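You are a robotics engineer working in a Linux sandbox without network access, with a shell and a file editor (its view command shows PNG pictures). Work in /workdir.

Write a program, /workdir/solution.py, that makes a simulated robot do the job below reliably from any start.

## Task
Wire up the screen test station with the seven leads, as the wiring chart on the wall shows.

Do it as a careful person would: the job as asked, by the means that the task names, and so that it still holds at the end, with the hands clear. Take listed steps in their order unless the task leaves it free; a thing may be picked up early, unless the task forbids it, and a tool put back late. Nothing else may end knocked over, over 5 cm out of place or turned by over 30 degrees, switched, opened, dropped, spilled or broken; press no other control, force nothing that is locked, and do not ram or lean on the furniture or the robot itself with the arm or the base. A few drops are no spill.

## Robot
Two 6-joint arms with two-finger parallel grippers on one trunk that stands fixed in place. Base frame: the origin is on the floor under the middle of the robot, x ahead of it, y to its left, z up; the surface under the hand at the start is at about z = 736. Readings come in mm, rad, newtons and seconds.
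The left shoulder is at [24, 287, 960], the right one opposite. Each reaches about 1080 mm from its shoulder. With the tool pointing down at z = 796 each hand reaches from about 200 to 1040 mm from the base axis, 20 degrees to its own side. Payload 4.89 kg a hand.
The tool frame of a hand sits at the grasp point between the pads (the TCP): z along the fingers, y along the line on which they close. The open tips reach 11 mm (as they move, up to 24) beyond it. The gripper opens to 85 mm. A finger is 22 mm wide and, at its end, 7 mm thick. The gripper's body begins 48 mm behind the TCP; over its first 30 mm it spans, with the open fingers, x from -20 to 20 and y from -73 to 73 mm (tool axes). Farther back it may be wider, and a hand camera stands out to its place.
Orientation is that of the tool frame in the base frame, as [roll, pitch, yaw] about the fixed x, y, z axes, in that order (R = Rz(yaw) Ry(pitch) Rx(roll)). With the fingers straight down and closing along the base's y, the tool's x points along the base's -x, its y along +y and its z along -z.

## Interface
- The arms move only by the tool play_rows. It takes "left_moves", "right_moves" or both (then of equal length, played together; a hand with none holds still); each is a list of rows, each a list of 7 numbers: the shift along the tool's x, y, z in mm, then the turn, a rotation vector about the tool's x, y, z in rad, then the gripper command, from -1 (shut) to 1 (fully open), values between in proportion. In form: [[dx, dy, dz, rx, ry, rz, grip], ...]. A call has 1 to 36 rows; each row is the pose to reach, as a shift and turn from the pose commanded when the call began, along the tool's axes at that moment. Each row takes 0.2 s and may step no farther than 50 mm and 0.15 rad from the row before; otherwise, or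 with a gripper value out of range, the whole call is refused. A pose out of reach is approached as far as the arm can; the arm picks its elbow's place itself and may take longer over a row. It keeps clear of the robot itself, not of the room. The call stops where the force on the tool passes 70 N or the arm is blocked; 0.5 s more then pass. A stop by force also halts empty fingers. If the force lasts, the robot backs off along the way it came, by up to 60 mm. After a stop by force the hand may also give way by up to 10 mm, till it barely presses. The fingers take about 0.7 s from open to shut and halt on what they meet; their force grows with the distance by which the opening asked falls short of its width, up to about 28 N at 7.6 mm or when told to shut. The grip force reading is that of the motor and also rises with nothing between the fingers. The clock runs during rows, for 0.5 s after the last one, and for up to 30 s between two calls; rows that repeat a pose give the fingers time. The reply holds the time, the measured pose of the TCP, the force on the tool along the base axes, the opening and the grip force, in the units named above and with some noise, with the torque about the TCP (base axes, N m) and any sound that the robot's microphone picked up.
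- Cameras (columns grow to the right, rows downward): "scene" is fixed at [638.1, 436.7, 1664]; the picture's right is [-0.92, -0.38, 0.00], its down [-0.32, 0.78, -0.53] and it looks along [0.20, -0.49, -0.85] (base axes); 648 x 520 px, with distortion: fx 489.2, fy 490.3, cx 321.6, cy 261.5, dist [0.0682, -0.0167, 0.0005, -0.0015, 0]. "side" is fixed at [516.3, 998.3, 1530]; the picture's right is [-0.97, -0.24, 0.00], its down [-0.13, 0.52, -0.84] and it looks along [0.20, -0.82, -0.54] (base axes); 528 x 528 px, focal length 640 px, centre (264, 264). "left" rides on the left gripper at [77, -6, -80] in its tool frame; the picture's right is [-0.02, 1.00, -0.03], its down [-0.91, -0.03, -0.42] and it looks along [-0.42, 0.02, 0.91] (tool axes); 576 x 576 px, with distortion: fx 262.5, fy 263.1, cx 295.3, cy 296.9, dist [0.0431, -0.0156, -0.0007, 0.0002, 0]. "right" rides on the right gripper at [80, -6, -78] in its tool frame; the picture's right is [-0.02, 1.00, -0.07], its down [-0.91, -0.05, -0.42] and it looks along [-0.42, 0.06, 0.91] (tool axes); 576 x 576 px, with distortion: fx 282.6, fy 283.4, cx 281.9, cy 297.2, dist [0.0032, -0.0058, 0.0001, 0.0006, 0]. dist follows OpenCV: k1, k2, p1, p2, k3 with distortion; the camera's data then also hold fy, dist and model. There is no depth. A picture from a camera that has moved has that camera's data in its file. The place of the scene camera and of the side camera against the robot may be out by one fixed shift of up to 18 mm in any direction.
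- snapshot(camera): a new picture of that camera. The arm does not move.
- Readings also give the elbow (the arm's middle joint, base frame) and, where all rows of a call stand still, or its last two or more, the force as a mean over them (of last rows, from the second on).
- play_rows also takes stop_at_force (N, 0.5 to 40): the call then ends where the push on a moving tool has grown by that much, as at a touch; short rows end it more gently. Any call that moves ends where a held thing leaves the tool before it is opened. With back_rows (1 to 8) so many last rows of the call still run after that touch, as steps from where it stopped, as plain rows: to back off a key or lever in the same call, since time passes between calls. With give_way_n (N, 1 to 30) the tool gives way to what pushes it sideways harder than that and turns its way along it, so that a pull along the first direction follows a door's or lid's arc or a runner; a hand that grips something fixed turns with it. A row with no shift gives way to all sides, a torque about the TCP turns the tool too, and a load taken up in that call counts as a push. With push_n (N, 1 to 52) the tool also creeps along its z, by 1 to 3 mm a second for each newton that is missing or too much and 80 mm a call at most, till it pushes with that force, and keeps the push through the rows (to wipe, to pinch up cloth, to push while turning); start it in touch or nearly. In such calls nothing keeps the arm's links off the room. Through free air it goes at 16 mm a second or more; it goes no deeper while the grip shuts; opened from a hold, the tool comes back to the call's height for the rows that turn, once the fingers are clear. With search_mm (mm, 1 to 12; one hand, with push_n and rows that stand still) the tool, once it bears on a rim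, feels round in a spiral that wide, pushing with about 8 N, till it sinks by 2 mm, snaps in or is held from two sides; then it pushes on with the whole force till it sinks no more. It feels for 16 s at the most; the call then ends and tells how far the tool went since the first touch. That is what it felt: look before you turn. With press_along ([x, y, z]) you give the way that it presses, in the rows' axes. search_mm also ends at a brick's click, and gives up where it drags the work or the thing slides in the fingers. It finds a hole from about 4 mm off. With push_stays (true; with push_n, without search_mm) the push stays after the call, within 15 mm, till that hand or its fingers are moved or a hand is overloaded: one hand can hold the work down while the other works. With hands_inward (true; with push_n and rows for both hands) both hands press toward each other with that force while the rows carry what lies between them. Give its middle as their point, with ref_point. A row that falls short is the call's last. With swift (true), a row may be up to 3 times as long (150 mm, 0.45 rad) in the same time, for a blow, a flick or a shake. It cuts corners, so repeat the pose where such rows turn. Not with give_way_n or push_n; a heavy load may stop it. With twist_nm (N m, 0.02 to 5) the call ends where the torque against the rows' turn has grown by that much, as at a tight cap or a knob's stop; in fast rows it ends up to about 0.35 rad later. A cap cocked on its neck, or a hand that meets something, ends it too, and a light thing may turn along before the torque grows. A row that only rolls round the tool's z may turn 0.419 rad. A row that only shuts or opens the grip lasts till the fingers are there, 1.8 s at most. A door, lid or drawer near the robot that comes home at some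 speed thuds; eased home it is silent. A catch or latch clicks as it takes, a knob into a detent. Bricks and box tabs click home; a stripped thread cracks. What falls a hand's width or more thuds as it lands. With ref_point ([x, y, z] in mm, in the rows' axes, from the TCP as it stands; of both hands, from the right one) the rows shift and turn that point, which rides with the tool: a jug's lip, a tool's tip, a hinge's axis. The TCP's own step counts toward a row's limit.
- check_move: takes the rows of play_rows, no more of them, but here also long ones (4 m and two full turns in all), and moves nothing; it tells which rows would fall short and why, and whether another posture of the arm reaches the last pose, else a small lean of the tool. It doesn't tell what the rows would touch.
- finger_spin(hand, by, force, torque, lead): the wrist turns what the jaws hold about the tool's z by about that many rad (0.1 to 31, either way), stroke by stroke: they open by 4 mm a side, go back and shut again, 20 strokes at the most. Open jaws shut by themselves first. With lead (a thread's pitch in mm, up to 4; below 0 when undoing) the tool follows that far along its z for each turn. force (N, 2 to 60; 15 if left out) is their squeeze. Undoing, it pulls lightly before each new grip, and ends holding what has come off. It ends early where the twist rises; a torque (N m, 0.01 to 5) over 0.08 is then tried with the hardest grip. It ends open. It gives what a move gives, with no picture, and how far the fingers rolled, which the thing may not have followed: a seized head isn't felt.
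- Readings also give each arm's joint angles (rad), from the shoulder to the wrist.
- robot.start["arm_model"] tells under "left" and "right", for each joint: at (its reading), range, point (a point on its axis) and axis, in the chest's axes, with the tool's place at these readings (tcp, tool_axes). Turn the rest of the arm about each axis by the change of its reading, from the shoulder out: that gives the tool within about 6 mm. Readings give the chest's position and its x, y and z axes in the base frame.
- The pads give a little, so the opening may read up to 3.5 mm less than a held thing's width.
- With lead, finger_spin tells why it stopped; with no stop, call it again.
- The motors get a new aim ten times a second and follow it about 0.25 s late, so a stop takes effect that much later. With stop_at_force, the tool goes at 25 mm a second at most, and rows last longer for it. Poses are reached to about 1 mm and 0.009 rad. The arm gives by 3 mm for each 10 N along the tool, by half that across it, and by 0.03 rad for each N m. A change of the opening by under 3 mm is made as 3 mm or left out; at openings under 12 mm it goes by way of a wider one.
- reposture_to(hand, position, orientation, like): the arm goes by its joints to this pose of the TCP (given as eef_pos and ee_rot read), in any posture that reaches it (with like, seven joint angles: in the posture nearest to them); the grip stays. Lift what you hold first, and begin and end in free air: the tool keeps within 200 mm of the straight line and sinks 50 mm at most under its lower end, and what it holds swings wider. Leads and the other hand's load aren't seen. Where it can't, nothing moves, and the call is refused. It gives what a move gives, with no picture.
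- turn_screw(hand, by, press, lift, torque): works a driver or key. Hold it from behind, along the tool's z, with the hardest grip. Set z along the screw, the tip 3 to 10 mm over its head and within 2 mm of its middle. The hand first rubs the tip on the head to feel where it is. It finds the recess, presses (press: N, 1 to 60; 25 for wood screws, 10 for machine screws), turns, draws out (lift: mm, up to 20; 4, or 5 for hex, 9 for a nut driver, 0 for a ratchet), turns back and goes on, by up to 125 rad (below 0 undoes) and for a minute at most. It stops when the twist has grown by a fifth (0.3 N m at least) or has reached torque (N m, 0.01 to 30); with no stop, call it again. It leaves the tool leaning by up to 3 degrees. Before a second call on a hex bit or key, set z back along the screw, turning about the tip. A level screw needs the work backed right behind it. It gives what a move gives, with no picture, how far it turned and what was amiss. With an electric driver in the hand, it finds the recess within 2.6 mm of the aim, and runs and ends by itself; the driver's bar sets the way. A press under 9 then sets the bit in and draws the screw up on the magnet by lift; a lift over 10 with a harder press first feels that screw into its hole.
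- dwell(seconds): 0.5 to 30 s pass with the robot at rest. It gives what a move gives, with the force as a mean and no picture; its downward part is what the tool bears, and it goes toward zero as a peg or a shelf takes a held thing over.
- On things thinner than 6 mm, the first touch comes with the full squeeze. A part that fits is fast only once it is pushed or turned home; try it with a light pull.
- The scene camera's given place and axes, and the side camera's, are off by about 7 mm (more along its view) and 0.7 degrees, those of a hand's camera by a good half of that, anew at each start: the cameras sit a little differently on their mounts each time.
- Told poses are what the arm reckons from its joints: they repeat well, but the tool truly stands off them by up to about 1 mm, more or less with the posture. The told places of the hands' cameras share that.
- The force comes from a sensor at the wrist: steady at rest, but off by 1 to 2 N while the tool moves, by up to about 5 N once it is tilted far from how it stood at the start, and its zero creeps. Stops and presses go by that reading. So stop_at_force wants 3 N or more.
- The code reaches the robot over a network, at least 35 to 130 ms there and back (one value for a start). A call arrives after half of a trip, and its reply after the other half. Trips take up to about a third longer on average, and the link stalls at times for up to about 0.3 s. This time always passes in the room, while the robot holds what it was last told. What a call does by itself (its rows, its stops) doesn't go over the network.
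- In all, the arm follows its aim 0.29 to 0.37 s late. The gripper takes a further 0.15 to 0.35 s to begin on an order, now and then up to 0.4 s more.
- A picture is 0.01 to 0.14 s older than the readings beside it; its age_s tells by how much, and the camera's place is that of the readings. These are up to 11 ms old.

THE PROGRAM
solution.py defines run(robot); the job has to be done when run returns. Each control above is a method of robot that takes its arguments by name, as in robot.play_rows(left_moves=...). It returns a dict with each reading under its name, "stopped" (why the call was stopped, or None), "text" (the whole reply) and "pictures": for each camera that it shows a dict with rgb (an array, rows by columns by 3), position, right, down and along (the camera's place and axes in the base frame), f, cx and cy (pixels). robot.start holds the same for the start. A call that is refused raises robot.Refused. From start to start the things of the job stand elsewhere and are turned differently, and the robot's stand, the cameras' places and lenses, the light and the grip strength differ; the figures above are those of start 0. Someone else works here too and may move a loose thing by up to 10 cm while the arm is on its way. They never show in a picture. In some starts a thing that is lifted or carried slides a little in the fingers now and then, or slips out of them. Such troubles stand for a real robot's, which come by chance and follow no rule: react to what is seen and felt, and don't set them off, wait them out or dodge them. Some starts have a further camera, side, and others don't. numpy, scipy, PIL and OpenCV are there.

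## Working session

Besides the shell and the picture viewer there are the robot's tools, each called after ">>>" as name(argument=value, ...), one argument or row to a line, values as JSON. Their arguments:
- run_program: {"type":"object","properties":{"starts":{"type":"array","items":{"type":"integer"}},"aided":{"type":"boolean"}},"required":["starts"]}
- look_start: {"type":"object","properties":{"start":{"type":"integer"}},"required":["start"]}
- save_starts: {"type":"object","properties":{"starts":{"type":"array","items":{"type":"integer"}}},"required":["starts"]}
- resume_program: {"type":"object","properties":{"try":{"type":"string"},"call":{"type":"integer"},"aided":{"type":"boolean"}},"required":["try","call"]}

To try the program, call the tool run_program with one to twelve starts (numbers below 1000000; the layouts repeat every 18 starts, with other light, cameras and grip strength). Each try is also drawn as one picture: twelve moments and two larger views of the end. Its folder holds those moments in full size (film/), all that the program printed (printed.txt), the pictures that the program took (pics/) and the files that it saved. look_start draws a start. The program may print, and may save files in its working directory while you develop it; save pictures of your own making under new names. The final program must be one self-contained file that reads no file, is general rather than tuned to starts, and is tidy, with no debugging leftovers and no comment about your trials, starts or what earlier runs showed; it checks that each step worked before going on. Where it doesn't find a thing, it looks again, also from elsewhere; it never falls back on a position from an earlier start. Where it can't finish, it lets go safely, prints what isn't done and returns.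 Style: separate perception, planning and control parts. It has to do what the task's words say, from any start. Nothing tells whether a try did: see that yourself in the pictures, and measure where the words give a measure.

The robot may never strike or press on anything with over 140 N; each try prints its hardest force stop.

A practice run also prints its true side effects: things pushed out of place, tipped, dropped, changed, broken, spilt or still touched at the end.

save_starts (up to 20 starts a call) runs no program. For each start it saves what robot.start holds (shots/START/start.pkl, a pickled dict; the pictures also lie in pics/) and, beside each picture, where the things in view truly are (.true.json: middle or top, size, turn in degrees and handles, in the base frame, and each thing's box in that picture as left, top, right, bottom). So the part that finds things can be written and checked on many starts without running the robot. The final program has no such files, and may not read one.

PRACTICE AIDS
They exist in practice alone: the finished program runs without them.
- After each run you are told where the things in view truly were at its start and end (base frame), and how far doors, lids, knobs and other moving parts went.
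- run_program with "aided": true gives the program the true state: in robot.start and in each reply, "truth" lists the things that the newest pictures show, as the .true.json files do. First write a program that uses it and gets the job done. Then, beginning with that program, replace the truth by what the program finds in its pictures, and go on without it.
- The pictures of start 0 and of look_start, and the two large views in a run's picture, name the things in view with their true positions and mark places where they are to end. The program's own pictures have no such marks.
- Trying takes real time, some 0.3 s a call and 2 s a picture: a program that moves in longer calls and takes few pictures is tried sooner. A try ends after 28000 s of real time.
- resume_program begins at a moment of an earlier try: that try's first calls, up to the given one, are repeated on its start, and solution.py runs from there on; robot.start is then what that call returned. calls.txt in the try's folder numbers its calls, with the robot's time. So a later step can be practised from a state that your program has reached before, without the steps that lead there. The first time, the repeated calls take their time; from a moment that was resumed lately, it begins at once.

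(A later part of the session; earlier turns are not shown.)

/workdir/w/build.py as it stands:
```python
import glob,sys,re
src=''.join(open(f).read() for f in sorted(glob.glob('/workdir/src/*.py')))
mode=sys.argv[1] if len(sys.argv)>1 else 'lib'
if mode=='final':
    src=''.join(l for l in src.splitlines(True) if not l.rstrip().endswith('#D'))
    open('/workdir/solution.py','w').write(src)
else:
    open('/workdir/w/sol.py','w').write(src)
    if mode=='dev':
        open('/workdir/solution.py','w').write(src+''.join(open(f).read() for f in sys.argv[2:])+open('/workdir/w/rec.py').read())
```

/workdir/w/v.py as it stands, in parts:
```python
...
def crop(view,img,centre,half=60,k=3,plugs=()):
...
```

```bash
cd /workdir && cp -r src w/src_v9 && python3 w/build.py && python3 w/build.py final && diff w/solution_v8_final.py solution.py; awk 'length>120' solution.py | wc -l; python3 -c "import solution; print('imports')"; rm -rf __pycache__; md5sum solution.py
```

```text
396a397,401
>     def sticks_in(self, seat):
>         """Whether the tip is in the mouth of a seated plug's socket."""
>         aside = (self.along(BODY_LENGTH / 2) - seat.centre) @ seat.axes[:, 1:]
>         return self.gap_to(seat) < self.size[2] + 3 and np.linalg.norm(aside) < 8
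> 
728a734,735
>     if not plug.sticks_in(seat) or coverage(plug, views) < 0.65:
>         return np.inf
730c737
<     return plug.gap_to(seat) + 0.1 * beyond(tilt, 5.0) if coverage(plug, views) > 0.65 else np.inf
---
>     return plug.gap_to(seat) + 0.1 * beyond(tilt, 5.0)
1720c1727
<         """Push a plug home that is only part of the way in."""
---
>         """Push a plug home that is only part of the way in; one that has come out is left to the next survey."""
1725a1733,1734
>         if not plug.sticks_in(seat):
>             return
0
imports
b75c8858f0654adb944484ba495f05ea  solution.py
```

>>> run_program(
  starts=[119,120,121,122,123,124],
)

```text
start 119: the program ran to its end; ended at 1658 s after 1044 calls; force stops 0; side effects: none; picture: runs/044_start119/film.png
truly, at the start (base frame, mm): blue video lead middle [632.0, 283.0, 741.0]; blue plug middle [731.0, 365.0, 741.0], turned -81.0 degrees; blue plug middle [746.0, 303.0, 741.0], turned -38.0 degrees; red power lead middle [681.0, 219.0, 740.0]; red plug middle [779.0, 136.0, 741.0], turned -142.0 degrees; red plug middle [745.0, 122.0, 741.0], turned -127.0 degrees; yellow touch lead middle [587.0, 104.0, 738.0]; yellow plug middle [721.0, 98.0, 740.0], turned -97.0 degrees; yellow plug middle [671.0, 26.0, 740.0], turned -147.0 degrees; blue video lead middle [606.0, -85.0, 740.0]; blue plug middle [725.0, -3.0, 741.0], turned -67.0 degrees; blue plug middle [685.0, -59.0, 742.0], turned -28.0 degrees; red power lead middle [649.0, -134.0, 738.0]; red plug middle [747.0, -162.0, 742.0], turned -111.0 degrees; red plug middle [781.0, -135.0, 741.0], turned -104.0 degrees; green meter lead middle [568.0, -289.0, 742.0]
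truly, at the end (base frame, mm): blue video lead middle [714.0, 174.0, 760.0]; blue plug middle [826.0, 241.0, 773.0], turned -92.0 degrees; blue plug middle [820.0, 79.0, 773.0], turned -93.0 degrees; red power lead middle [738.0, 147.0, 759.0]; red plug middle [827.0, 280.0, 773.0], turned -89.0 degrees; red plug middle [818.0, 40.0, 773.0], turned -94.0 degrees; yellow touch lead middle [710.0, 128.0, 754.0]; yellow plug middle [824.0, 202.0, 773.0], turned -92.0 degrees; yellow plug middle [821.0, 117.0, 773.0], turned -92.0 degrees; blue video lead middle [700.0, -134.0, 751.0]; blue plug middle [815.0, -37.0, 773.0], turned -92.0 degrees; blue plug middle [808.0, -238.0, 773.0], turned -94.0 degrees; red power lead middle [736.0, -137.0, 762.0]; red plug middle [806.0, -278.0, 773.0], turned -93.0 degrees; red plug middle [817.0, 1.0, 773.0], turned -91.0 degrees; green meter lead middle [706.0, -217.0, 755.0]
All seven leads are plugged in as the chart shows.

start 120: the program ran to its end; ended at 2052 s after 1275 calls; force stops 0; side effects: none; picture: runs/044_start120/film.png
truly, at the start (base frame, mm): blue video lead middle [664.0, 298.0, 747.0]; blue plug middle [793.0, 287.0, 749.0], turned -102.0 degrees; blue plug middle [766.0, 269.0, 749.0], turned -125.0 degrees; red power lead middle [575.0, 132.0, 747.0]; red plug middle [701.0, 165.0, 749.0], turned -92.0 degrees; red plug middle [684.0, 141.0, 750.0], turned -65.0 degrees; yellow touch lead middle [624.0, 86.0, 746.0]; yellow plug middle [744.0, 118.0, 748.0], turned -85.0 degrees; yellow plug middle [748.0, 72.0, 748.0], turned -85.0 degrees; blue video lead middle [543.0, 15.0, 746.0]; blue plug middle [660.0, 19.0, 749.0], turned -126.0 degrees; blue plug middle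 [660.0, -16.0, 749.0], turned -78.0 degrees; red power lead middle [574.0, -158.0, 746.0]; red plug middle [689.0, -119.0, 749.0], turned -108.0 degrees; red plug middle [694.0, -179.0, 749.0], turned -67.0 degrees; green meter lead middle [612.0, -251.0, 748.0]
truly, at the end (base frame, mm): blue video lead middle [688.0, 185.0, 776.0]; blue plug middle [794.0, 89.0, 781.0], turned -95.0 degrees; blue plug middle [805.0, 251.0, 781.0], turned 87.0 degrees; red power lead middle [694.0, 184.0, 765.0]; red plug middle [807.0, 290.0, 781.0], turned -92.0 degrees; red plug middle [792.0, 51.0, 781.0], turned -95.0 degrees; yellow touch lead middle [680.0, 175.0, 760.0]; yellow plug middle [802.0, 213.0, 780.0], turned -94.0 degrees; yellow plug middle [796.0, 126.0, 781.0], turned -94.0 degrees; blue video lead middle [680.0, -99.0, 763.0]; blue plug middle [786.0, -26.0, 780.0], turned -94.0 degrees; blue plug middle [772.0, -227.0, 781.0], turned -96.0 degrees; red power lead middle [683.0, -120.0, 762.0]; red plug middle [789.0, 12.0, 781.0], turned -93.0 degrees; red plug middle [770.0, -266.0, 781.0], turned -96.0 degrees; green meter lead middle [668.0, -205.0, 763.0]
All seven leads are plugged in as the chart shows.

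start 121: the program ran to its end; ended at 2119 s after 1354 calls; force stops 0; side effects: none; picture: runs/044_start121/film.png
truly, at the start (base frame, mm): blue video lead middle [636.0, 187.0, 743.0]; blue plug middle [725.0, 255.0, 746.0], turned -88.0 degrees; blue plug middle [760.0, 229.0, 746.0], turned -59.0 degrees; red power lead middle [624.0, 69.0, 744.0]; red plug middle [742.0, 108.0, 746.0], turned -81.0 degrees; red plug middle [747.0, 64.0, 746.0], turned -83.0 degrees; yellow touch lead middle [596.0, 42.0, 744.0]; yellow plug middle [721.0, 22.0, 746.0], turned -110.0 degrees; yellow plug middle [698.0, -28.0, 745.0], turned -109.0 degrees; blue video lead middle [637.0, -69.0, 743.0]; blue plug middle [754.0, -140.0, 746.0], turned -131.0 degrees; blue plug middle [715.0, -132.0, 746.0], turned -104.0 degrees; red power lead middle [582.0, -148.0, 743.0]; red plug middle [704.0, -170.0, 746.0], turned -111.0 degrees; red plug middle [688.0, -213.0, 746.0], turned -111.0 degrees; green meter lead middle [497.0, -321.0, 745.0]
truly, at the end (base frame, mm): blue video lead middle [708.0, 134.0, 763.0]; blue plug middle [815.0, 177.0, 778.0], turned -97.0 degrees; blue plug middle [797.0, 15.0, 779.0], turned -96.0 degrees; red power lead middle [700.0, 104.0, 758.0]; red plug middle [818.0, 216.0, 778.0], turned -95.0 degrees; red plug middle [793.0, -23.0, 778.0], turned -98.0 degrees; yellow touch lead middle [700.0, 123.0, 762.0]; yellow plug middle [811.0, 137.0, 779.0], turned -96.0 degrees; yellow plug middle [801.0, 54.0, 778.0], turned -97.0 degrees; blue video lead middle [663.0, -182.0, 757.0]; blue plug middle [784.0, -100.0, 778.0], turned -96.0 degrees; blue plug middle [761.0, -300.0, 778.0], turned -97.0 degrees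; red power lead middle [675.0, -188.0, 761.0]; red plug middle [788.0, -62.0, 778.0], turned -96.0 degrees; red plug middle [757.0, -340.0, 778.0], turned -97.0 degrees; green meter lead middle [662.0, -267.0, 760.0]
All seven leads are plugged in as the chart shows.

start 122: the program ran to its end; ended at 1494 s after 957 calls; force stops 0; side effects: none; picture: runs/044_start122/film.png
truly, at the start (base frame, mm): blue video lead middle [544.0, 233.0, 748.0]; blue plug middle [665.0, 281.0, 751.0], turned -62.0 degrees; blue plug middle [659.0, 216.0, 751.0], turned -59.0 degrees; red power lead middle [646.0, 111.0, 748.0]; red plug middle [780.0, 171.0, 751.0], turned -68.0 degrees; red plug middle [737.0, 116.0, 751.0], turned -77.0 degrees; yellow touch lead middle [623.0, 3.0, 748.0]; yellow plug middle [748.0, 15.0, 750.0], turned -95.0 degrees; yellow plug middle [742.0, -30.0, 750.0], turned -99.0 degrees; blue video lead middle [612.0, -66.0, 748.0]; blue plug middle [730.0, -75.0, 751.0], turned -108.0 degrees; blue plug middle [730.0, -118.0, 751.0], turned -109.0 degrees; red power lead middle [518.0, -97.0, 749.0]; red plug middle [622.0, -134.0, 752.0], turned -102.0 degrees; red plug middle [646.0, -117.0, 751.0], turned -95.0 degrees; green meter lead middle [619.0, -221.0, 748.0]
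truly, at the end (base frame, mm): blue video lead middle [682.0, 138.0, 766.0]; blue plug middle [804.0, 202.0, 784.0], turned -94.0 degrees; blue plug middle [791.0, 42.0, 784.0], turned -95.0 degrees; red power lead middle [693.0, 124.0, 763.0]; red plug middle [808.0, 242.0, 784.0], turned -94.0 degrees; red plug middle [787.0, 3.0, 784.0], turned -97.0 degrees; yellow touch lead middle [679.0, 138.0, 762.0]; yellow plug middle [801.0, 161.0, 784.0], turned -95.0 degrees; yellow plug middle [794.0, 82.0, 784.0], turned -95.0 degrees; blue video lead middle [662.0, -177.0, 762.0]; blue plug middle [780.0, -77.0, 784.0], turned -95.0 degrees; blue plug middle [763.0, -276.0, 784.0], turned -95.0 degrees; red power lead middle [683.0, -164.0, 772.0]; red plug middle [760.0, -317.0, 784.0], turned -97.0 degrees; red plug middle [784.0, -38.0, 784.0], turned -93.0 degrees; green meter lead middle [677.0, -244.0, 768.0]
All seven leads are plugged in as the chart shows.

start 123: the program ran to its end; ended at 2995 s after 1865 calls; force stops 0; side effects: none; picture: runs/044_start123/film.png
truly, at the start (base frame, mm): blue video lead middle [550.0, 232.0, 737.0]; blue plug middle [617.0, 302.0, 740.0], turned -71.0 degrees; blue plug middle [698.0, 256.0, 740.0], turned -81.0 degrees; red power lead middle [647.0, 194.0, 737.0]; red plug middle [765.0, 250.0, 740.0], turned -73.0 degrees; red plug middle [769.0, 152.0, 740.0], turned -103.0 degrees; yellow touch lead middle [607.0, 100.0, 737.0]; yellow plug middle [748.0, 104.0, 739.0], turned -101.0 degrees; yellow plug middle [703.0, 79.0, 739.0], turned -74.0 degrees; blue video lead middle [667.0, 20.0, 737.0]; blue plug middle [792.0, 62.0, 740.0], turned -75.0 degrees; blue plug middle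 [782.0, -35.0, 740.0], turned -109.0 degrees; red power lead middle [617.0, -116.0, 738.0]; red plug middle [726.0, -54.0, 740.0], turned -70.0 degrees; red plug middle [739.0, -98.0, 740.0], turned -71.0 degrees; green meter lead middle [634.0, -232.0, 738.0]
truly, at the end (base frame, mm): blue video lead middle [685.0, 221.0, 754.0]; blue plug middle [797.0, 296.0, 772.0], turned -87.0 degrees; blue plug middle [804.0, 134.0, 772.0], turned -87.0 degrees; red power lead middle [696.0, 215.0, 753.0]; red plug middle [795.0, 336.0, 772.0], turned -87.0 degrees; red plug middle [806.0, 96.0, 772.0], turned -89.0 degrees; yellow touch lead middle [681.0, 203.0, 753.0]; yellow plug middle [799.0, 257.0, 772.0], turned -88.0 degrees; yellow plug middle [802.0, 173.0, 772.0], turned -87.0 degrees; blue video lead middle [704.0, -77.0, 751.0]; blue plug middle [809.0, 18.0, 772.0], turned -87.0 degrees; blue plug middle [818.0, -183.0, 771.0], turned -87.0 degrees; red power lead middle [718.0, -84.0, 754.0]; red plug middle [807.0, 56.0, 772.0], turned -86.0 degrees; red plug middle [820.0, -222.0, 772.0], turned -90.0 degrees; green meter lead middle [743.0, -173.0, 777.0]
All seven leads are plugged in as the chart shows.

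start 124: the program ran to its end; ended at 2216 s after 1358 calls; force stops 0; side effects: none; picture: runs/044_start124/film.png
truly, at the start (base frame, mm): blue video lead middle [613.0, 225.0, 734.0]; blue plug middle [694.0, 325.0, 737.0], turned -62.0 degrees; blue plug middle [739.0, 258.0, 737.0], turned -61.0 degrees; red power lead middle [666.0, 99.0, 734.0]; red plug middle [763.0, 154.0, 738.0], turned -90.0 degrees; red plug middle [793.0, 104.0, 738.0], turned -110.0 degrees; yellow touch lead middle [591.0, 58.0, 735.0]; yellow plug middle [710.0, 133.0, 738.0], turned -41.0 degrees; yellow plug middle [700.0, -23.0, 737.0], turned -106.0 degrees; blue video lead middle [628.0, -46.0, 737.0]; blue plug middle [747.0, -7.0, 740.0], turned -46.0 degrees; blue plug middle [742.0, -106.0, 737.0], turned -108.0 degrees; red power lead middle [617.0, -180.0, 739.0]; red plug middle [743.0, -168.0, 738.0], turned -82.0 degrees; red plug middle [720.0, -125.0, 738.0], turned -72.0 degrees; green meter lead middle [624.0, -197.0, 734.0]
truly, at the end (base frame, mm): blue video lead middle [685.0, 132.0, 754.0]; blue plug middle [805.0, 210.0, 771.0], turned -91.0 degrees; blue plug middle [800.0, 51.0, 771.0], turned -92.0 degrees; red power lead middle [696.0, 128.0, 750.0]; red plug middle [806.0, 251.0, 771.0], turned -91.0 degrees; red plug middle [798.0, 11.0, 771.0], turned -93.0 degrees; yellow touch lead middle [683.0, 145.0, 751.0]; yellow plug middle [803.0, 169.0, 771.0], turned -90.0 degrees; yellow plug middle [801.0, 91.0, 771.0], turned -92.0 degrees; blue video lead middle [682.0, -160.0, 750.0]; blue plug middle [795.0, -71.0, 771.0], turned -89.0 degrees; blue plug middle [789.0, -269.0, 771.0], turned -93.0 degrees;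 red power lead middle [698.0, -182.0, 757.0]; red plug middle [788.0, -310.0, 770.0], turned -94.0 degrees; red plug middle [797.0, -30.0, 771.0], turned -92.0 degrees; green meter lead middle [692.0, -248.0, 752.0]
All seven leads are plugged in as the chart shows.
```

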